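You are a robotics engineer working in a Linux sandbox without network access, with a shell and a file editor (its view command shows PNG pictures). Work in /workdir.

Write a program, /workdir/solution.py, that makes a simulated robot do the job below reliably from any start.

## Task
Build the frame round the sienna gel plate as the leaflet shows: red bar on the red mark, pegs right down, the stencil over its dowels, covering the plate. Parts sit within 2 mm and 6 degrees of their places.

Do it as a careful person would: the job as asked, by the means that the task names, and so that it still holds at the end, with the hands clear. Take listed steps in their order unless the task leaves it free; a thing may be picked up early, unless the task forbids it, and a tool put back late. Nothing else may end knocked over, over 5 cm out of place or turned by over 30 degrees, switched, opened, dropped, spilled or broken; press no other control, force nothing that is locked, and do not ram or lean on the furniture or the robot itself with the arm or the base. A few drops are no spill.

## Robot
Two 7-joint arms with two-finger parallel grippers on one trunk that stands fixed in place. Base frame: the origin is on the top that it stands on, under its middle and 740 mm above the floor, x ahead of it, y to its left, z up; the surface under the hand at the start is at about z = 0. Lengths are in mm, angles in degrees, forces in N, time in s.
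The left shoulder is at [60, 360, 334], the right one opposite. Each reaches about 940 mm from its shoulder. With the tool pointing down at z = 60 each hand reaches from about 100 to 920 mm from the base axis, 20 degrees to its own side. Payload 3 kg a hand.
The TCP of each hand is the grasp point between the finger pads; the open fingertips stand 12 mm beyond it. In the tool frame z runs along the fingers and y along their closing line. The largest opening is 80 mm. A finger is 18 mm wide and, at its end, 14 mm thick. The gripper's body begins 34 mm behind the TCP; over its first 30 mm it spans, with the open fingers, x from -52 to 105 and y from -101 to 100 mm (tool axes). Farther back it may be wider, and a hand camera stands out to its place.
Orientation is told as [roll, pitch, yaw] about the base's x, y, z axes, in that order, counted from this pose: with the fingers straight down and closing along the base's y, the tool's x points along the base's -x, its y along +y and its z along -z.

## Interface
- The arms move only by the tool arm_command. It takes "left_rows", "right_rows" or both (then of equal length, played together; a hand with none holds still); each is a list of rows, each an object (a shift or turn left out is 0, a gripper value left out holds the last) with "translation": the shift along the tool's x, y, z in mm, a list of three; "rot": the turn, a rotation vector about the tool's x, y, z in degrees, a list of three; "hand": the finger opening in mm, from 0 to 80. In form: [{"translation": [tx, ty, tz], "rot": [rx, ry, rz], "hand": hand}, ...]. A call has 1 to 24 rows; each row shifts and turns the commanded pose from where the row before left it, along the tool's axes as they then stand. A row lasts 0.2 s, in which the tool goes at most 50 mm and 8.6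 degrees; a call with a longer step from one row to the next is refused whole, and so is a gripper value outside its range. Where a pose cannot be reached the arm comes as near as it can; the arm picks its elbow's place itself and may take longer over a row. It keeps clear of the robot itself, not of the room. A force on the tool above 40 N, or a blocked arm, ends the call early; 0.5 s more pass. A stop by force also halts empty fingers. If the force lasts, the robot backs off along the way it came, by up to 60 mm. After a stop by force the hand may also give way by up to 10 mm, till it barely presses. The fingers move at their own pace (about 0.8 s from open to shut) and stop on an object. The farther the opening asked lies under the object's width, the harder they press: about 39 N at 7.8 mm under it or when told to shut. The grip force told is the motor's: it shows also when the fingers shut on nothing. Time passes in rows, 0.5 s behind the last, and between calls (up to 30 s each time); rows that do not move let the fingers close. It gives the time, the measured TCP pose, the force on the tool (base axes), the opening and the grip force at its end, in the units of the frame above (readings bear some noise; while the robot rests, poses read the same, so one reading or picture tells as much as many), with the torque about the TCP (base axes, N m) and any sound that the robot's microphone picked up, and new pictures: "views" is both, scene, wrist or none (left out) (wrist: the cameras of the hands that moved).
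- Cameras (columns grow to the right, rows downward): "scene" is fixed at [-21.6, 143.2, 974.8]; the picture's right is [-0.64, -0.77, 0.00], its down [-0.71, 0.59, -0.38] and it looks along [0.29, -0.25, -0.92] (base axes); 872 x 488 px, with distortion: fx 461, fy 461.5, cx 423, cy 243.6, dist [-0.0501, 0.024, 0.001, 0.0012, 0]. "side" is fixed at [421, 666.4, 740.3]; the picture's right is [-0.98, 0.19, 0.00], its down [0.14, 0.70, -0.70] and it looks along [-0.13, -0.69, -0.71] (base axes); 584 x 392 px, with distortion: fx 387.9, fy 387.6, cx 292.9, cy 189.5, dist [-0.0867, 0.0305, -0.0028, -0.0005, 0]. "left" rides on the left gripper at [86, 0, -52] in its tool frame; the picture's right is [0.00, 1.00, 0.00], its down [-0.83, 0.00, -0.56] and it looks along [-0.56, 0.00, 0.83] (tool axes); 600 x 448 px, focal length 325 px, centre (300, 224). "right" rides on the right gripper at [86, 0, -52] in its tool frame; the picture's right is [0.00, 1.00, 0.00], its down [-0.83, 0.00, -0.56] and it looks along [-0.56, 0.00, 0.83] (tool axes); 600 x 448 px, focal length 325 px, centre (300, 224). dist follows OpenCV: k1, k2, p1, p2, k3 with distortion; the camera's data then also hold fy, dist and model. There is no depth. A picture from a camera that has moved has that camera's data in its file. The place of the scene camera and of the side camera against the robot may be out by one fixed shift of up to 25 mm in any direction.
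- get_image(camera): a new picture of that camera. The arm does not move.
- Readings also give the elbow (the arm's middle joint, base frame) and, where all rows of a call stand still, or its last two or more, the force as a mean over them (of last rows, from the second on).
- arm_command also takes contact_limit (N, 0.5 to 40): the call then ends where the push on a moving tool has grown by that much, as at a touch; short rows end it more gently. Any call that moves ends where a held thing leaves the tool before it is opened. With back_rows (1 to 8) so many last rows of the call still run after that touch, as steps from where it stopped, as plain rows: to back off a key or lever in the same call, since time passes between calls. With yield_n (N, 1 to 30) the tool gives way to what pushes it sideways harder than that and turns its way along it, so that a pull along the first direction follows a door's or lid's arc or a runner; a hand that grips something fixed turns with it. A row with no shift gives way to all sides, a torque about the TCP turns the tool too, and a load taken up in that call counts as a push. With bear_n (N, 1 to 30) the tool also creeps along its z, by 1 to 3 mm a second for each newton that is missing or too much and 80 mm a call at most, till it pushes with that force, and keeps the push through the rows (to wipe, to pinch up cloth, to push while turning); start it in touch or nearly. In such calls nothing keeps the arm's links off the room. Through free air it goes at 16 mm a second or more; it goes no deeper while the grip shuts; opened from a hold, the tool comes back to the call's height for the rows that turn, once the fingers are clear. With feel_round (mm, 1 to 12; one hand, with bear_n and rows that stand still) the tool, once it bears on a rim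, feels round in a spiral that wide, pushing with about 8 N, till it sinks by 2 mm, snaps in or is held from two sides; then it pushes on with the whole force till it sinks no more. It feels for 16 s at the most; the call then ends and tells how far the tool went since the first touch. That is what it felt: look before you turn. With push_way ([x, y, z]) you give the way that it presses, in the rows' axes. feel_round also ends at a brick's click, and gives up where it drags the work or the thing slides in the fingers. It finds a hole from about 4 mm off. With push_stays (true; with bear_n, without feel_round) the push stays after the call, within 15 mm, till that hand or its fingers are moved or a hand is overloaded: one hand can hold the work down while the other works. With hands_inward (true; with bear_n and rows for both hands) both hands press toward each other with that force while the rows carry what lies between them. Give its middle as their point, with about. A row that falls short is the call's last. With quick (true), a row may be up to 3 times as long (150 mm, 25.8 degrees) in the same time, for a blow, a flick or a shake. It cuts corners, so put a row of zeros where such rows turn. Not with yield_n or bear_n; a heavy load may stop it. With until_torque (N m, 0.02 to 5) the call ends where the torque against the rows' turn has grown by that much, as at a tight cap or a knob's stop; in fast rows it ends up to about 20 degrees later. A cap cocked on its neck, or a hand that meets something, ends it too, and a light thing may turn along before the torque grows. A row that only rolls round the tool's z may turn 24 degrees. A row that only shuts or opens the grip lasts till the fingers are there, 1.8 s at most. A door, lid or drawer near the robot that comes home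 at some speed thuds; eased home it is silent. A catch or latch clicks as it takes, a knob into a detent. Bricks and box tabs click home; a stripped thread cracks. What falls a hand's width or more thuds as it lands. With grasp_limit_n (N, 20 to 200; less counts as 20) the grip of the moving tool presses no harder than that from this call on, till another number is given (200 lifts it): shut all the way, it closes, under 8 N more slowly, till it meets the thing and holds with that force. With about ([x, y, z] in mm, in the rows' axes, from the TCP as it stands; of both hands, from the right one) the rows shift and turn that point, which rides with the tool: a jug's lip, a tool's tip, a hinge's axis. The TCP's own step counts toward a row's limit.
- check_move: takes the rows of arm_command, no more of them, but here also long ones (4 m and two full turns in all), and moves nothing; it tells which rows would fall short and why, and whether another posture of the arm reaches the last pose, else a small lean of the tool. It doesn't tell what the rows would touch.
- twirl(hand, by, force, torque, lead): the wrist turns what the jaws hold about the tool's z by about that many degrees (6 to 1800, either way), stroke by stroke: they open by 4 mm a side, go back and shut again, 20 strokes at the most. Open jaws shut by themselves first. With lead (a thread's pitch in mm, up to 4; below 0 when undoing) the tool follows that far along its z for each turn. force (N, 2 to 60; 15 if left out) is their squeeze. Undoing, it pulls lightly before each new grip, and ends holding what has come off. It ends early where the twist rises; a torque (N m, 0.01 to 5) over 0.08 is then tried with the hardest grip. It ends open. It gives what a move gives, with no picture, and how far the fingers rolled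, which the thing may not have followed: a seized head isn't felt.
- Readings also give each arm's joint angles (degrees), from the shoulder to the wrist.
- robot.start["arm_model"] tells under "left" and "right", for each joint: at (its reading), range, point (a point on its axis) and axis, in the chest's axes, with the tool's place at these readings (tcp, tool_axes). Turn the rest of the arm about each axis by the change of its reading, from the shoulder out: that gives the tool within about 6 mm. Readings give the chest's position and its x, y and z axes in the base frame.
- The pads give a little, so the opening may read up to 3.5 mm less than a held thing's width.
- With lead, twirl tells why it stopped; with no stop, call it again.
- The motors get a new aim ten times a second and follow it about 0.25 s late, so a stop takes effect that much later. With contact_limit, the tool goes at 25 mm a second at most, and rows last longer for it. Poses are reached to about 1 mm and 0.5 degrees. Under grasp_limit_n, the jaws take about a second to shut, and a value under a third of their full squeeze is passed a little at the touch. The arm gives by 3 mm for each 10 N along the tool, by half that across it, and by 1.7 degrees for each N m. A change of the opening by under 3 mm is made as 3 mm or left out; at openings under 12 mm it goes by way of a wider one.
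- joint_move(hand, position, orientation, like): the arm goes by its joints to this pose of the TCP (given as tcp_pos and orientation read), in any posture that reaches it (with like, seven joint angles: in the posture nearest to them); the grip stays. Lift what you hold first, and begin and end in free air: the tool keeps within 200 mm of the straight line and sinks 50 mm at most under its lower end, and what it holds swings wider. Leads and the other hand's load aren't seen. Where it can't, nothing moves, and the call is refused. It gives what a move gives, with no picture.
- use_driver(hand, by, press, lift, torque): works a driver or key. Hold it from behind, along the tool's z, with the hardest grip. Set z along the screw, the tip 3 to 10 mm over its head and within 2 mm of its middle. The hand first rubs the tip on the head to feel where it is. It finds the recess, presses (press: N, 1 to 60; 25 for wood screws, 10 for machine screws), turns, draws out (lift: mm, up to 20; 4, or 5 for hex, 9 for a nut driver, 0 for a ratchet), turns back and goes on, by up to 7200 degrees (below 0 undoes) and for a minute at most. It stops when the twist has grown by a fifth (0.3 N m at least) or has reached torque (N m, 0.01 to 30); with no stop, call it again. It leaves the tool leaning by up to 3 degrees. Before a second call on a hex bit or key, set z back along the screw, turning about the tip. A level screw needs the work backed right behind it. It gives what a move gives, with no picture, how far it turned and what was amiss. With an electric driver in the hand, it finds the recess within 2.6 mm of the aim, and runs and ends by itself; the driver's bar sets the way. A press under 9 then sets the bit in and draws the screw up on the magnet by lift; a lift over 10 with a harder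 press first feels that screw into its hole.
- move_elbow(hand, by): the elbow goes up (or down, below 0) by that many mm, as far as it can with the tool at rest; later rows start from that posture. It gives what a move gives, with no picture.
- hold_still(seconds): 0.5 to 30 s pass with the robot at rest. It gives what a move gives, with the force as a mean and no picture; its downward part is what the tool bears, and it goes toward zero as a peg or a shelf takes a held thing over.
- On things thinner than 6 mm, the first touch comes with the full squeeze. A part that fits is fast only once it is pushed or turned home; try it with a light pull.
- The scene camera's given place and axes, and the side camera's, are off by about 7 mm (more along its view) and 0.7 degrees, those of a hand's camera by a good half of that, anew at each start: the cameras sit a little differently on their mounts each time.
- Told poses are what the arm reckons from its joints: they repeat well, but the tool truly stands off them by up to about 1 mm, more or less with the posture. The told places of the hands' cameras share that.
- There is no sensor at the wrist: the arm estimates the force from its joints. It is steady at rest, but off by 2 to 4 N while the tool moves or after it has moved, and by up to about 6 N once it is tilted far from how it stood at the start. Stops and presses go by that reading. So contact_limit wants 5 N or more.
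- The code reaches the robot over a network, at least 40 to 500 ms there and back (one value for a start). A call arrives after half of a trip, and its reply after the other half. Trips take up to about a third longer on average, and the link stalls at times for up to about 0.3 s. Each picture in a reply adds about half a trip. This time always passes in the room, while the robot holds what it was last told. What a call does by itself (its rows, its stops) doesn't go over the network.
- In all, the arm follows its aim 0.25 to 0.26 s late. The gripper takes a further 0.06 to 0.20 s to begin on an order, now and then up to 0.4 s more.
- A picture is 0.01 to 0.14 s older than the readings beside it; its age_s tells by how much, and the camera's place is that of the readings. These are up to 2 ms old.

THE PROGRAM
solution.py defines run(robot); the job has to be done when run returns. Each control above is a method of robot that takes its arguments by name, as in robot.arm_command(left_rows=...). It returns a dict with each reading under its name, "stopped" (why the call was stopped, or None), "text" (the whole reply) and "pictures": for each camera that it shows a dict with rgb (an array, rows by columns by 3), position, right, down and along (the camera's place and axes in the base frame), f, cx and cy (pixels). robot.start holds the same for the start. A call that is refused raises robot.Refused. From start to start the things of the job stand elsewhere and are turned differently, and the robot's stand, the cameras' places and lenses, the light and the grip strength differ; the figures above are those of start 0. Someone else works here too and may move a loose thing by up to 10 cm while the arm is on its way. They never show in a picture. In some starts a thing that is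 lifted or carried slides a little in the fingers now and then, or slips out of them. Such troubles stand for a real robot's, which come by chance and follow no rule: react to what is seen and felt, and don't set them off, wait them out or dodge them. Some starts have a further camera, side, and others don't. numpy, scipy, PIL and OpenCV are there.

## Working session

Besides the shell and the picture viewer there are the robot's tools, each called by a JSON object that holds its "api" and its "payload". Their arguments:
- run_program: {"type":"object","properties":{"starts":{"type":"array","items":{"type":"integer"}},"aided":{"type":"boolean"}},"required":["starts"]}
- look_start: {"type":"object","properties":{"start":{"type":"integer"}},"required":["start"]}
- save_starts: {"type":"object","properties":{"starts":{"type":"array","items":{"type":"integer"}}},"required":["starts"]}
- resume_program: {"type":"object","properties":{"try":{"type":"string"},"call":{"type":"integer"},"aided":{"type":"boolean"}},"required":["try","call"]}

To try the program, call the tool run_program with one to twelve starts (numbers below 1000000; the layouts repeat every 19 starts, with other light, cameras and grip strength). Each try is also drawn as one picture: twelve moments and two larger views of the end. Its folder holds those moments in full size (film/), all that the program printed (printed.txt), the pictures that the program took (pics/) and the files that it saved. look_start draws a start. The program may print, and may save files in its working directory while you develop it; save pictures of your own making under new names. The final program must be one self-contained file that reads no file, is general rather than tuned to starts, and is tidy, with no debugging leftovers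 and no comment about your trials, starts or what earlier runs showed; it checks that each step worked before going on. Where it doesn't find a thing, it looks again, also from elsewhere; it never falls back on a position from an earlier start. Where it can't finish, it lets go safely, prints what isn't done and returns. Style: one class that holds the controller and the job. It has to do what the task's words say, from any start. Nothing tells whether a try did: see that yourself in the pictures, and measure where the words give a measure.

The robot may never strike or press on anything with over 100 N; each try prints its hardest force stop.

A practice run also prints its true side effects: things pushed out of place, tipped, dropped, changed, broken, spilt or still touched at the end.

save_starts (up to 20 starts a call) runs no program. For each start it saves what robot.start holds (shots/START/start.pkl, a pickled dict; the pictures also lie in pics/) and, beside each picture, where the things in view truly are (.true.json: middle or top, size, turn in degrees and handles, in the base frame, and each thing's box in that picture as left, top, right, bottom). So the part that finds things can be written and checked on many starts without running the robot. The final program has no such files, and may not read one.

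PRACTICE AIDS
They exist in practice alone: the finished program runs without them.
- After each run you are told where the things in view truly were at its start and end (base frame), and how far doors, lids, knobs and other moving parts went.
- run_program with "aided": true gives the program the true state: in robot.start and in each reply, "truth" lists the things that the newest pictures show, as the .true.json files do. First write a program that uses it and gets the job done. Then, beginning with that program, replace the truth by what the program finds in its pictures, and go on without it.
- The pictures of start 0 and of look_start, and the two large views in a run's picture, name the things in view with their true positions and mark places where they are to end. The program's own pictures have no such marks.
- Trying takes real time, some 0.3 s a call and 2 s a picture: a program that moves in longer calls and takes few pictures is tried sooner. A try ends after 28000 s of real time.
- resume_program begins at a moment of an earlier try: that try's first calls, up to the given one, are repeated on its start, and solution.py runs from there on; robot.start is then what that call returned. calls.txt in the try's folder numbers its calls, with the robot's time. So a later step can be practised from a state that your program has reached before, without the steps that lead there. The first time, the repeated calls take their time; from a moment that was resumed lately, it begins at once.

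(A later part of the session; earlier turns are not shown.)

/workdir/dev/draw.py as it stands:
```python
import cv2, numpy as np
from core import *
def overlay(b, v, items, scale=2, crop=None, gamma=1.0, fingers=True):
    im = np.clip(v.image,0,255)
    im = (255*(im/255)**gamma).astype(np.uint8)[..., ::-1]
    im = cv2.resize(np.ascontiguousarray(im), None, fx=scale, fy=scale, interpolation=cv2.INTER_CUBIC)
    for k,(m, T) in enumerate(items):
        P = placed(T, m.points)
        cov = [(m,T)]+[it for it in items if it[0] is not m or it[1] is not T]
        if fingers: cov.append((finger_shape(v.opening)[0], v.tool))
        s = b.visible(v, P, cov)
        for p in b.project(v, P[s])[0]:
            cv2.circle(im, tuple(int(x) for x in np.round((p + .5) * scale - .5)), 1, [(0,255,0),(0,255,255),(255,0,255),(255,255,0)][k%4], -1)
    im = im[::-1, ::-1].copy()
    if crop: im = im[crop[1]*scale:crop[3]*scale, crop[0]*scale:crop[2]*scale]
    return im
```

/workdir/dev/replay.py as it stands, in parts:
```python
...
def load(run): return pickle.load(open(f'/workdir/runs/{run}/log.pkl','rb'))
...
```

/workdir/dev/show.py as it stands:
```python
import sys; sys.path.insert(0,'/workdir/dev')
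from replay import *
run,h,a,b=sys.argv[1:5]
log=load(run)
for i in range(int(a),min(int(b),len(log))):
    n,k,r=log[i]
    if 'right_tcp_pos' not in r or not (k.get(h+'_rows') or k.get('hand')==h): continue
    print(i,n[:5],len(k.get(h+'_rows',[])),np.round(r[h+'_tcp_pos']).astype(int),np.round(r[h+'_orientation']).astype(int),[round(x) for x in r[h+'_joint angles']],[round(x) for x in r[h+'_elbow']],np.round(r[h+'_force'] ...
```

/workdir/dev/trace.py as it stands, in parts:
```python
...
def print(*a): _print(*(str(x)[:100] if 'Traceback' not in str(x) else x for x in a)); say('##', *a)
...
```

```bash
cd /workdir && python dev/show.py 038_start35 left 23 31 | cut -c1-130; python - <<'EOF'
import sys; sys.path.insert(0,'/workdir/dev')
from replay import *
log=load('038_start35')
for i in range(24,32): print(i,log[i][2].get('left_grip_width'),[(t['centre'],t['tilt']) for t in log[i][2].get('truth',[]) if 'peg' in t['name']], [l for l in log[i][2]['text'].split('\n') if 'short' in l or 'sound' in l or 'clear' in l][:2])
EOF
```

```text
23 arm_c 6 [ 258 -277   37] [  0  12 -74] [39, 63, 46, 82, -45, 68, 21] [262, 120, 426] [1 0 2] 
24 arm_c 1 [ 257 -278   38] [  0  12 -74] [39, 63, 46, 82, -45, 67, 21] [261, 120, 427] [ 0 -2  4] 
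25 arm_c 4 [ 257 -278   57] [  0  12 -74] [38, 61, 46, 83, -44, 69, 21] [260, 124, 438] [0 0 0] 
26 arm_c 24 [ 252 -279   66] [  0  12 -74] [39, 60, 47, 83, -43, 69, 21] [258, 124, 443] [1 0 2] 
27 arm_c 3 [ 319 -267   65] [  0  12 -74] [35, 62, 46, 80, -44, 71, 15] [276, 136, 435] [0 0 1] 
28 arm_c 19 [377 -13  66] [  0  12 -76] [-2, 37, 52, 128, -47, 50, 7] [294, 305, 555] [1 0 0] 
29 arm_c 1 [377 -13  66] [  0  12 -76] [-2, 37, 52, 128, -47, 50, 7] [294, 305, 555] [0 1 2] 
30 arm_c 5 [377 -13  96] [  0  12 -76] [-6, 33, 56, 129, -43, 52, 5] [278, 312, 573] [ 2  0 -1] 
24 10.0 [([384.0, -51.0, 34.0], 1), ([270.0, -281.0, 19.0], 85), ([255.0, -232.0, 34.0], 1), ([255.0, -52.0, 34.0], 0)] []
25 10.0 [([384.0, -51.0, 34.0], 1), ([270.0, -280.0, 39.0], 85), ([255.0, -232.0, 34.0], 1), ([255.0, -52.0, 34.0], 0)] []
26 10.0 [([384.0, -51.0, 34.0], 1), ([265.0, -282.0, 48.0], 85), ([255.0, -232.0, 34.0], 1), ([255.0, -52.0, 34.0], 0)] ["left hand out of reach, approached as far as the arm can: row 2 (row 2: the arm would meet the robot's body; short by 12.0 mm and 0.0 degrees)"]
27 10.0 [([384.0, -51.0, 34.0], 1), ([331.0, -269.0, 47.0], 85), ([255.0, -232.0, 34.0], 1), ([255.0, -52.0, 34.0], 0)] []
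28 0.0 [([384.0, -51.0, 35.0], 4), ([400.0, -101.0, 39.0], 40), ([255.0, -232.0, 34.0], 1), ([255.0, -52.0, 34.0], 2)] []
29 8.0 [([384.0, -51.0, 35.0], 4), ([400.0, -101.0, 39.0], 40), ([255.0, -232.0, 34.0], 1), ([255.0, -52.0, 34.0], 2)] []
30 8.0 [([384.0, -51.0, 35.0], 4), ([400.0, -101.0, 39.0], 40), ([255.0, -232.0, 34.0], 1), ([255.0, -52.0, 34.0], 2)] []
31 None [([384.0, -51.0, 35.0], 4), ([400.0, -101.0, 39.0], 40), ([255.0, -232.0, 34.0], 1), ([255.0, -52.0, 34.0], 2)] []
```

```bash
cd /workdir && wc -l src/*.py && cat src/b_arm.py
```

```text
  208 src/a_head.py
  179 src/b_arm.py
  128 src/c_fit.py
  238 src/d_find.py
  139 src/e_plan.py
  446 src/f_job.py
 1338 total


class FrameBuilder:
    """The controller of both arms, and the job. A step that does not work raises RuntimeError."""

    def __init__(self, robot):
        self.robot = robot
        self.state = robot.start
        self.mounts = {hand: frame(*CAMERA_PLACE, -CAMERA_LEAN, 0, 90) for hand in HANDS}
        self.casts = {hand: (0.18, -0.31) for hand in HANDS}
        self.base = None
        self.base_lost = False
        self.slots = [SimpleNamespace(kind=name, pose=pose, filled=False, done=False) for name, pose in STEPS]
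        self.parts = []
        self.mistaken = []
        self.tried = []
        self.last_seen = {}
        self.load = None

    # ------------------------------------------------------------------ moving the arms

    def tool(self, hand):
        return frame(*self.state[f'{hand}_tcp_pos'], *self.state[f'{hand}_orientation']) @ FINGERS_DOWN

    def opening(self, hand):
        return self.state[f'{hand}_grip_width']

    def force(self, hand):
        return np.array(self.state.get(f'{hand}_mean force', self.state[f'{hand}_force']))

    @staticmethod
    def other(hand):
        return 'left' if hand == 'right' else 'right'

    @staticmethod
    def rows(start, goals, step, turn):
        """Rows of at most step mm and turn degrees that lead from start through the goals."""
        rows = []
        for goal in goals:
            shift, twist = gap(start, goal)
            count = int(np.ceil(max(norm(shift) / step, norm(twist) / turn, 1)))
            for _ in range(count):
                rows.append({'translation': (shift @ start[:3, :3] / count).tolist(),
                             'rot': (twist @ start[:3, :3] / count).tolist()})
                start = nudged(start, shift / count, twist / count)
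        return rows

    def play(self, hand, rows, look=False, **options):
        """Plays the rows; with look, ends at rest with a picture. Gives why it stopped, or None."""
        rows = rows + [{}] * (3 if look else 0)
        for first in range(0, len(rows), 24):
            views = {'views': 'wrist'} if look and first + 24 >= len(rows) else {}
            self.state = self.robot.arm_command(**{f'{hand}_rows': rows[first:first + 24]}, **views, **options)
            if self.state['stopped']:
                break
        return self.state['stopped']

    def move(self, hand, goals, step=45, turn=8, opening=None, **options):
        """Goes through the goals on straight lines; being stopped on the way is a failure."""
        rows = self.rows(self.tool(hand), goals, step, turn)
        if opening is not None:
            rows[0]['hand'] = float(opening)
        stopped = self.play(hand, rows, **options)
        if stopped:
            raise RuntimeError(stopped)

    def rise(self, hand, height, step=10, **options):
        self.move(hand, [raised(self.tool(hand), height)], step, **options)

    def set_fingers(self, hand, opening):
        self.play(hand, [{'hand': float(opening)}])

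    @staticmethod
    def wrist_yaw(hand, pose):
        """The tool's yaw and the middle of the range that the wrist allows for it at that place."""
        middle = heading(pose[:2, 3] - [60, 360 * HANDS[hand]]) - 45 * HANDS[hand]
        return wrapped(heading(pose[:3, 1]) - 90, middle), middle

    @staticmethod
    def arm_span(hand, pose):
        """The line from the shoulder to the wrist."""
        return pose[:3, 3] - 220 * pose[:3, 2] - [60, 360 * HANDS[hand], 334]

    def route(self, hand, start, goal, height, count=8, via=()):
        """Poses that lead up to this height, across by the via points and down.

        They turn the way that the wrist can, and keep away from the shoulder lest the elbow swing out."""
        first, last = (raised(pose, max(0, height - pose[2, 3])) for pose in (start, goal))
        spin = (self.wrist_yaw(hand, goal)[0] - self.wrist_yaw(hand, start)[0]) * UP
        shift, lean = gap(first, nudged(last, turn=-spin))
        corners = np.array([first[:2, 3], *via, last[:2, 3]])
        marks = np.r_[0, np.cumsum(norm(np.diff(corners, axis=0), axis=1) + 0.01)]
        least = min(400, *(norm(self.arm_span(hand, pose)) for pose in (first, last)))
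        way = []
        for t in np.union1d(np.linspace(0, 1, count + 1), marks / marks[-1]):
            pose = nudged(nudged(first, shift * t, lean * t), turn=spin * t)
            pose[:2, 3] = [np.interp(t * marks[-1], marks, values) for values in corners.T]
            span = self.arm_span(hand, pose)
            pose[:2, 3] += unit(span[:2]) * max(0, np.sqrt(max(0, least ** 2 - span[2] ** 2)) - norm(span[:2]))
            way.append(pose)
        return [*way, goal]

    def way_round(self, hand, goal):
        """Via points that carry a rod round the frame: beside the plate are gaps that no finger fits into."""
        start, end = (placed(inv(self.base), (pose @ self.load.pose)[:3, 3])[:2] for pose in (self.tool(hand), goal))
        corners = list(product((-115, 125), (-150, 150)))
        gates = [(np.where(end[0] > 0, 125, -115), end[1]), (end[0], 150 * np.sign(end[1]))]
        vias = [[*turns, *gate] for count in range(3) for turns in permutations(corners, count)
                for gate in ([], gates[:1], gates[1:])]

        def risk(via):
            stops = np.array([start, *via, end])
            return sum(norm(b - a) * (1 + 12 * (np.abs(np.linspace(a, b, 40)) < (88, 114)).all(1).mean())
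                       for a, b in zip(stops, stops[1:]))
        offset = (goal - goal @ self.load.pose)[:2, 3]
        return [placed(self.base, (x, y, 0))[:2] + offset for x, y in min(vias, key=risk)]

    def travel(self, hand, goal, opening=None, look=False):
        """Goes to the goal over all that is known to stand in the way; a load is carried low."""
        points, lowest, step, via = hand_points(80), 120, 45, ()
        if self.load and self.load.hand == hand:
            model = KINDS[self.load.kind]
            points, lowest, step = np.vstack([hand_points(20), placed(self.load.pose, model.points)]), 54, 25
            via = self.way_round(hand, goal) if model.rods else ()
        heights = self.relief(self.obstacles(), 8)
        for height in range(lowest, 250, 6):
            way = self.route(hand, self.tool(hand), goal, height, 40, via)
            if all(self.clearance(heights, pose, points) > 8 for pose in way[2:-3]):
                break
        for via in (via, (), ()):
            self.move(hand, self.route(hand, self.tool(hand), goal, height, 6, via)[:-1], step, opening=opening)
            if self.at(hand, way[-2]):
                self.move(hand, [goal], step, look=look)
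                break
        if not self.at(hand, goal):
            raise RuntimeError(f'the {hand} arm did not get where it was sent')

    def at(self, hand, pose):
        shift, turn = gap(self.tool(hand), pose)
        return norm(shift) < 12 and norm(turn) < 5

    def wound_up(self, hand):
        """Whether the shoulder has turned so far that the elbow would sink outward from here on."""
        return abs(self.state[f'{hand}_joint angles'][0]) > 110

    def go_by_joints(self, hand, goal):
        """Goes to the goal in the posture that is nearest to the arm's first one, with the elbow up."""
        angles = Rotation.from_matrix((goal @ FINGERS_DOWN)[:3, :3]).as_euler('xyz', degrees=True)
        with suppress(self.robot.Refused):
            if self.wound_up(hand) or abs(self.state[f'{hand}_elbow'][1]) > 480:
                self.state = self.robot.move_elbow(hand=hand, by=300)
        with suppress(self.robot.Refused):
            self.state = self.robot.joint_move(hand=hand, position=goal[:3, 3].tolist(), orientation=angles.tolist(),
                                               like=self.robot.start[f'{hand}_joint angles'])
        if not self.at(hand, goal):
            self.travel(hand, goal)

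    def park(self, hand):
        """Takes the hand up and aside."""
        middle = 0 if self.base is None else round(self.base[1, 3], -1)
        goal = tool_pose((480, middle + 490 * HANDS[hand], 330), 20 * HANDS[hand])
        if not self.at(hand, goal):
            high = raised(self.tool(hand), max(0, 230 - self.tool(hand)[2, 3]))
            self.move(hand, [high, frame(y=-high[1, 3] * (high[1, 3] * HANDS[hand] < 0)) @ high])
            self.go_by_joints(hand, goal)

    def use(self, hand):
        """Clears the table for this hand."""
        self.park(self.other(hand))

    def reaches(self, hand, goals):
        """Whether the robot says that the hand can go through these goals."""
        self.use(hand)
        stops = [self.tool(hand), *goals]
        way = [pose for start, goal in zip(stops, goals) for pose in self.route(hand, start, goal, 100, 6)]
        try:
            return 'every row is in reach' in self.robot.check_move(**{f'{hand}_rows': self.rows(stops[0], way, 2000, 180)})['text']
        except self.robot.Refused:
            return False
```

```bash
cd /workdir && cat src/a_head.py src/c_fit.py
```

```text
"""Builds the registration frame round the gel plate, in the order of its leaflet.

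Poses are 4 x 4 matrices in the robot's base frame; lengths are in mm and angles in degrees.
"""
from contextlib import suppress
from functools import cache
from itertools import permutations, product
from types import SimpleNamespace

import cv2
import numpy as np
from numpy.linalg import inv, norm
from scipy.spatial.transform import Rotation

HANDS = {'left': 1, 'right': -1}
FINGERS_DOWN = np.diag([-1.0, 1.0, -1.0, 1.0])
CAMERA_PLACE = np.array([86.0, 0.0, -52.0])
CAMERA_LEAN = 34
TIP = 12.3
CELL = 2
UP = np.array([0.0, 0.0, 1.0])


def frame(x=0.0, y=0.0, z=0.0, roll=0.0, pitch=0.0, yaw=0.0):
    """The pose with this place and these turns about x, y and z, in that order."""
    pose = np.eye(4)
    pose[:3, :3] = Rotation.from_euler('xyz', [roll, pitch, yaw], degrees=True).as_matrix()
    pose[:3, 3] = x, y, z
    return pose


def tool_pose(point, yaw=0.0, pitch=0.0):
    return frame(*point, 0, pitch, yaw) @ FINGERS_DOWN


def raised(pose, height):
    return frame(z=height) @ pose


def nudged(pose, shift=(0, 0, 0), turn=(0, 0, 0)):
    """The pose shifted, and turned about its own origin, along the base's axes."""
    result = pose.copy()
    result[:3, :3] = Rotation.from_rotvec(turn, degrees=True).as_matrix() @ pose[:3, :3]
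    result[:3, 3] += shift
    return result


def squared(pose, direction):
    """The pose turned just so far that the nearest of its axes lies along the direction."""
    axis = max([*pose[:3, :3].T, *-pose[:3, :3].T], key=lambda axis: axis @ direction)
    return nudged(pose, turn=unit(np.cross(axis, direction)) * np.degrees(np.arccos(min(1, axis @ direction))))


def gap(start, goal):
    """The shift and the turn that nudge start onto goal."""
    turn = Rotation.from_matrix(goal[:3, :3] @ start[:3, :3].T).as_rotvec(degrees=True)
    return goal[:3, 3] - start[:3, 3], turn


def placed(pose, points):
    return np.asarray(points, float) @ pose[:3, :3].T + pose[:3, 3]


def unit(vector):
    return vector / (norm(vector, axis=-1, keepdims=True) + 1e-12)


def heading(vector):
    return np.degrees(np.arctan2(vector[1], vector[0]))


def wrapped(angle, middle=0.0):
    return (angle - middle + 180) % 360 - 180 + middle


def rectangle(x0, x1, y0, y1, z):
    corners = [(x0, y0, z), (x1, y0, z), (x1, y1, z), (x0, y1, z)]
    return list(zip(corners, corners[1:] + corners[:1]))


def shape(boxes=(), rods=(), lines=(), rings=(), spacing=3.0):
    """A model: solid boxes (x0, x1, y0, y1, z0, z1) and rods along z (radius, z0, z1), with
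    points strung along its straight edges (from, to) and its round ones (x, y, z, radius)."""
    points, tangents = [np.empty((0, 3))], [np.empty((0, 3))]
    for start, end in np.array(lines, float).reshape(-1, 2, 3):
        length = norm(end - start)
        steps = np.linspace(1.5, length - 1.5, max(3, int(length / spacing)))
        points.append(start + np.outer(steps, unit(end - start)))
        tangents.append(np.tile(unit(end - start), (len(steps), 1)))
    angles = np.linspace(0, 2 * np.pi, 24, endpoint=False)
    for x, y, z, radius in rings:
        points.append([x, y, z] + radius * np.c_[np.cos(angles), np.sin(angles), 0 * angles])
        tangents.append(np.c_[-np.sin(angles), np.cos(angles), 0 * angles])
    boxes = np.array(boxes, float).reshape(-1, 3, 2)
    solids = [np.array(list(product(*box))) for box in boxes]
    solids += [np.array([(r * np.cos(a), r * np.sin(a), z) for a in angles for z in ends]) for r, *ends in rods]
    return SimpleNamespace(points=np.vstack(points), tangents=np.vstack(tangents), boxes=boxes, rods=rods, solids=solids)


def bar_shape(length, height, lap, notch_side, wide_holes=()):
    """A 20 mm wide bar along x with a drilled half lap at +-lap; notch_side is 1 for the top."""
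    face, end = notch_side * height / 2, length / 2
    floor = face - notch_side * 8
    stops = [-end, -lap - 10.45, -lap + 10.45, lap - 10.45, lap + 10.45, end]
    spans = list(zip(stops, stops[1:], [face, floor, face, floor, face]))
    profile = [(-end, -face), *((x, z) for x0, x1, z in spans for x in (x0, x1)), (end, -face)]
    lines = [((x, -10, z), (x, 10, z)) for x, z in profile]
    for (x0, z0), (x1, z1) in zip(profile, profile[1:] + profile[:1]):
        lines += [((x0, y, z0), (x1, y, z1)) for y in (-10, 10)]
    rings = [(x, 0, z, 4.1) for x in (-lap, lap) for z in (-face, floor)]
    rings += [(x, 0, z, 6.05) for x in wide_holes for z in (-face, face)]
    boxes = [(-end, end, -10, 10, *sorted((-face, floor)))]
    boxes += [(x0, x1, -10, 10, -height / 2, height / 2) for x0, x1, _ in spans[::2]]
    return shape(boxes, lines=lines, rings=rings)


def finger_shape(opening):
    """The fingers in the tool's frame. Their edges are where the dark pads meet the white fingers."""
    boxes, lines = [], []
    for side in (1, -1):
        def out(y):
            return side * (opening / 2 + y)
        boxes += [(-11, 11, *sorted((out(-1), out(16))), -7, 12),
                  (-12, 12, *sorted((out(5), out(28))), -34, -4)]
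        lines += [((8.8, out(9.4), -6), (8.8, out(9.4), 9)), ((8, out(7.4), -6.4), (-8, out(7.4), -6.4))]
    return shape(boxes), shape(lines=lines, spacing=1)


@cache
def hand_points(opening):
    """Points on the fingers, and on the gripper's body, camera and wrist, in the tool's frame."""
    fingers = [(x, side * (opening / 2 + y), z) for x in (-9, -3, 3, 9) for side in (1, -1)
               for y, z in ((0, TIP), (5, TIP), (10, TIP), (14.3, TIP), (0, 4), (14.3, 4), (16, -5), (22, -15), (28, -25))]
    body = [*product(range(-30, 31, 10), range(-104, 105, 8), (-29,)),
            *product(range(-54, -30, 8), range(-24, 25, 8), (-39,)),
            *((x, y, z) for x, z in ((45, -45), (60, -52), (76, -55), (86, -48), (98, -43), (113, -65)) for y in (-16, 0, 16)),
            *((60 * np.cos(angle), 60 * np.sin(angle), z) for angle in np.arange(12) * np.pi / 6 for z in (-110, -190, -270))]
    return np.array(fingers + body)


def kind(model, colour, stances, tips=0.0, width=0.0):
    """A kind of thing.

    colour: the ranges of log(red / green) and log(blue / green) against the base's wood, and of
    log(blue) against the surroundings. stances: the ways that it can rest, each as the
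    (length, width, height) of the coloured patch seen from above, with its poses about that patch.
    tips: how high above its middle the fingertips hold it. width: what they close on."""
    return SimpleNamespace(**vars(model), colour=np.reshape(colour, (3, 2)), stances=stances, tips=tips, width=width)


def bar_kind(colour, tips, length, height, *details):
    rolls = [frame(z=height / 2), frame(z=height / 2, roll=180), frame(z=10, roll=90), frame(z=10, roll=-90)]
    return kind(bar_shape(length, height, *details), colour, [((length, 20, height), rolls)], tips, 20)


# The base's origin is the middle of its top, with x toward the red mark. The bars and the
# stencil's rail run along their x and the rods along their z; z is up in the finished frame.
RED = (0.45, 1.4, 0.0, 0.5, -2, 0.3)
BASE = kind(
    shape(boxes=[(-100, 100, -125, 125, -12, -3), (-40, 40, -65.5, 65.5, 0, 8), (-38, 38, -63.5, 63.5, 8, 15.5),
                 *((-100, 100, y0, y1, -3, 0) for y0, y1 in ((-125, -100.4), (-79.6, 79.6), (100.4, 125)))],
          lines=[*rectangle(-100, 100, -125, 125, 0), *rectangle(54, 74, -70, 70, 0),
                 *rectangle(-37.7, 37.7, -63.2, 63.2, 16),
                 *rectangle(-86.4, 86.4, 79.6, 100.4, 0), *rectangle(-86.4, 86.4, -100.4, -79.6, 0)],
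          rings=[(x, y, -3, 4.1) for x in (-64, 64) for y in (-90, 90)]),
    RED, [((140, 20, 12), [frame(0, -64 * side, 12, yaw=90 * side) for side in (1, -1)])])
TRAY_RIM = [(-39, -64.5, 8), (39, -64.5, 8), (39, 64.5, 8), (-39, 64.5, 8)]
BOARD = shape([(-115, 185, -365, 365, -24, -12)])
FITTINGS = shape([(-88, -62, -345, -155, -12, 8), (-88, -62, 170, 270, -12, -4),
                  *((x, x + 50, y, y + 50, -12, -2) for x in (-110, 60) for y in (-137, 87))])
SURROUNDINGS = shape([*((193 + 15 * step, 410, -225, 225, -24, 21 * step) for step in range(13)),
                      (-130, 130, -630, -440, -24, 70), (-300, 410, -750, -630, -24, 900)])
ROBOT_ROOM = [(shape([(0, 105, -70, 70, 0, 900)]), frame()),
              *((shape(rods=[(102, 0, 420)]), frame(60, 360 * side)) for side in HANDS.values())]
KINDS = {
    'side bar': bar_kind((0.0, 0.15, 0.04, 0.25, -2, -0.1), 2.2, 172, 19, 64, 1),
    'red bar': bar_kind(RED, 0.7, 224, 16, 90, -1, (-40, 40)),
    'pale bar': bar_kind((-0.02, 0.1, -0.14, 0.02, -0.4, 0.7), 0.7, 224, 16, 90, -1),
    'stencil': kind(
        shape(boxes=[(-66, 66, -11, 11, -6, 6), (-66, 66, 11, 105, -6, -5.5)],
              lines=[*rectangle(-66, 66, -11, 11, 6), *rectangle(-66, 66, -11, 11, -5.5),
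                     *rectangle(-66, 66, 11, 105, -5.5)[1:]],
              rings=[(x, 0, z, 6.5) for x in (-40, 40) for z in (-6, 6)]),
        (-0.22, -0.05, 0.15, 0.38, -3, -0.3),
        [((132, 22, 12), [frame(z=z, roll=roll, yaw=yaw) for z, roll in ((6.8, 0), (10, 16)) for yaw in (0, 180)])],
        -2.8, 22),
    'peg': kind(
        shape(rods=[(7.8, 6.8, 17.1), (3.8, -17.1, 6.8)],
              rings=[(0, 0, 17.4, 7.6), (0, 0, 6.5, 7.6), (0, 0, -17.4, 3.1)]),
        (-0.02, 0.3, -2.5, -0.28, -3, 0.3),
        [((15, 15, 35), [frame(z=17.5)]), ((15, 15, 12), [frame(z=17.5, roll=180)]),
         ((35, 11, 9), [frame(z=7, pitch=82, yaw=yaw) for yaw in (0, 180)])],
        8, 16),
    'dowel': kind(
        shape(rods=[(6, -16.5, 16.5)], rings=[(0, 0, s * z, r) for s in (1, -1) for z, r in ((18, 4.5), (16.5, 6))]),
        (-0.23, -0.08, 0.16, 0.45, 0.27, 3),
        [((9, 9, 36), [frame(z=18)]), ((33, 5, 11), [frame(z=6, pitch=90)])],
        1.2, 12),
}
# The parts and their places on the base, in the leaflet's order.
STEPS = [
    *(('side bar', frame(0, y, 6.5)) for y in (-90, 90)),
    ('red bar', frame(64, 0, 8, yaw=90)),
    ('pale bar', frame(-64, 0, 8, yaw=90)),
    *(('peg', frame(x, y, 9.4)) for x, y in ((64, 90), (-64, -90), (-64, 90), (64, -90))),
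    *(('dowel', frame(64, y, 18)) for y in (-40, 40)),
    ('stencil', frame(64, 0, 22.8, yaw=90)),
]

    # ------------------------------------------------------------------ fitting models to pictures

    def view(self, hand):
        """The hand's picture from the last reply, with the place of its calibrated camera."""
        picture = self.state['pictures'][hand]
        return SimpleNamespace(
            hand=hand, tool=self.tool(hand), camera=self.tool(hand) @ self.mounts[hand], opening=self.opening(hand),
            focal=picture['f'], centre=np.array([picture['cx'], picture['cy']]) - 0.5,
            image=cv2.GaussianBlur(picture['rgb'].astype(np.float32), (0, 0), 0.7))

    @staticmethod
    def project(view, points):
        """Pixels of the points, and the points in the camera's axes."""
        local = placed(inv(view.camera), points)
        return local[..., :2] / np.maximum(local[..., 2:], 1) * view.focal + view.centre, local

    @staticmethod
    def sample(image, pixels):
        pixels = pixels.astype(np.float32)
        return cv2.remap(image, pixels[..., 0], pixels[..., 1], cv2.INTER_LINEAR, borderMode=cv2.BORDER_REPLICATE)

    @staticmethod
    def hidden(points, eye, model, pose):
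        """Which of the points the model at this pose hides from the eye."""
        start = placed(inv(pose), points)
        ray = placed(inv(pose), eye) - start + 1e-7
        cuts = (model.boxes + [0.03, -0.03] - start[:, None, :, None]) / ray[:, None, :, None]
        enter, leave = cuts.min(3).max(2), cuts.max(3).min(2)
        result = ((enter < leave) & (leave > 0) & (enter < 1)).any(1)
        for radius, z0, z1 in model.rods:
            square = (ray[:, :2] ** 2).sum(1)
            middle = -(start[:, :2] * ray[:, :2]).sum(1) / square
            miss = ((start[:, :2] + middle[:, None] * ray[:, :2]) ** 2).sum(1)
            half = np.sqrt(np.maximum((radius - 0.05) ** 2 - miss, 0) / square)
            cuts = ([z0 + 0.03, z1 - 0.03] - start[:, 2:]) / ray[:, 2:]
            enter, leave = np.maximum(middle - half, cuts.min(1)), np.minimum(middle + half, cuts.max(1))
            result |= (enter < leave) & (leave > 0) & (enter < 1)
        return result

    def visible(self, view, points, covers):
        """Which of the points lie in the picture, hidden by none of the (model, pose) covers."""
        pixels, local = self.project(view, points)
        seen = (local[:, 2] > 20) & (pixels > 3).all(1) & (pixels < np.array(view.image.shape[1::-1]) - 4).all(1)
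        for model, pose in covers:
            seen[seen] = ~self.hidden(points[seen], view.camera[:3, 3], model, pose)
        return seen

    def find_edges(self, model, pose, view, covers, reach):
        """Looks for the picture's edge within reach pixels of each visible edge point of the model.

        Gives for each point the offset to that edge, its contrast, how the offset changes with the
        pose, and whether the point lies on an edge that runs along the model's length."""
        points, tangents = [model.points], [model.tangents]
        eye = placed(inv(pose), view.camera[:3, 3])
        for radius, z0, z1 in model.rods:
            if norm(eye[:2]) > radius:
                for side in (1, -1):
                    angle = np.radians(heading(eye)) + side * np.arccos(radius / norm(eye[:2]))
                    heights = np.arange(z0 + 1, z1 - 0.5, 1.5)
                    points.append([(radius * np.cos(angle), radius * np.sin(angle), z) for z in heights])
                    tangents.append(np.tile(UP, (len(heights), 1)))
        points, tangents = placed(pose, np.vstack(points)), np.vstack(tangents)
        seen = self.visible(view, points, [(model, pose), *covers])
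        points, tangents = points[seen], tangents[seen]
        if not seen.any():
            return np.empty((0, 9))
        pixels, local = self.project(view, points)
        along = unit(self.project(view, points + 0.1 * tangents @ pose[:3, :3].T)[0] - pixels)
        across = along[:, ::-1] * [1, -1]
        offsets = np.arange(-reach - 1.5, reach + 1.6, 0.5)
        line = pixels[:, None] + offsets[:, None] * across[:, None]
        profile = np.mean([self.sample(view.image, line + step * along[:, None]) for step in (-1.2, 0, 1.2)], 0)
        contrast = norm(profile[:, 4:] - profile[:, :-4], axis=2)
        before, here, after, offsets = contrast[:, :-2], contrast[:, 1:-1], contrast[:, 2:], offsets[3:-3]
        merit = ((here >= before) & (here > after)) * np.minimum(here, 40) * np.exp(-(offsets / reach) ** 2)
        best = np.arange(len(points)), merit.argmax(1)
        bend = np.minimum(before[best] - 2 * here[best] + after[best], -1e-6)
        offset = offsets[best[1]] + np.clip((before[best] - after[best]) / bend / 4, -0.5, 0.5)
        slope = np.c_[across, -(across * local[:, :2]).sum(1) / local[:, 2]] * view.focal / local[:, 2:]
        slope = slope @ view.camera[:3, :3].T
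        lengthwise = np.abs(tangents[:, 2 if model.rods else 0]) > 0.999
        return np.c_[offset, here[best] * (merit[best] > 0), slope,
                     np.radians(np.cross(points - pose[:3, 3], slope)), lengthwise]

    def fit(self, model, guess, views, doubt, covers=(), reach=8, fingers=True):
        """Moves the model from the guess onto the edges in the views.

        doubt is how far the guess may be out: in mm along, and degrees about, the model's axes.
        Gives the pose and its quality, the share of the model's edges that were found."""
        axes = np.kron(np.eye(2), guess[:3, :3])
        trust = axes @ np.diag(np.array(doubt, float) ** -2) @ axes.T
        covers = [[*covers, self.fingers(view)] if fingers else covers for view in views]
        pose = guess
        for reach in [reach, *(r for r in (10, 7, 5, 3, 2, 1.5) if r < reach), 1.5]:
            edges = np.vstack([self.find_edges(model, pose, *seen, reach) for seen in zip(views, covers)])
            if len(edges) < 20:
                return guess, 0.0
            offset, contrast, slope, step = edges[:, 0], edges[:, 1], edges[:, 2:8], np.zeros(6)
            for width in reach * np.array([0.6, 0.6, 0.3, 0.3, 0.3]):
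                weight = np.clip(contrast / 20 - 0.15, 0, 1) / (1 + ((offset - slope @ step) / width) ** 2) ** 2
                weighted = slope.T * weight * min(1, 3 / reach) ** 2
                step = np.linalg.solve(weighted @ slope + trust, weighted @ offset + trust @ np.hstack(gap(pose, guess)))
            pose = nudged(pose, step[:3], step[3:])
        found = np.clip(contrast / 6 - 0.5, 0, 1) * np.exp(-((offset - slope @ step) / 0.9) ** 2)
        groups = [found[edges[:, 8] == kind] for kind in (0, 1)]
        return pose, float(np.average([group.sum() / (len(group) + 2) for group in groups],
                                      weights=[min(len(group), 25) for group in groups]))

    def best_fit(self, model, guesses, *details, **options):
        return max((self.fit(model, guess, *details, **options) for guess in guesses),
                   key=lambda fit: fit[1], default=(None, 0.0))

    def calibrate_on_fingers(self, view, twist=0.001):
        """Corrects the camera's place on the hand so that the fingers stand where they are seen."""
        edges = finger_shape(view.opening)[1]
        shifts = np.array(list(product(np.arange(-12, 12.1, 0.8), repeat=3)))
        shifts += placed(inv(view.tool), view.camera[:3, 3]) - CAMERA_PLACE
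        light = np.log(view.image.mean(2) + 8)
        outer, inner = (self.sample(light, self.project(view, placed(view.tool, points + shifts[:, None]))[0])
                        for points in (edges.points + np.sign(edges.points) * [0, step, 0] for step in (0.6, -0.6)))
        shift = shifts[np.clip(outer - inner, -0.4, 0.4).mean(1).argmax()]
        tool, quality = self.fit(edges, view.tool @ frame(*shift), [view], (2, 2, 2, twist, 0.001, twist),
                                 reach=3, fingers=False)
        if quality > 0.5:
            view.camera = view.tool @ inv(tool) @ view.camera
            self.mounts[view.hand] = inv(view.tool) @ view.camera
        return quality
```

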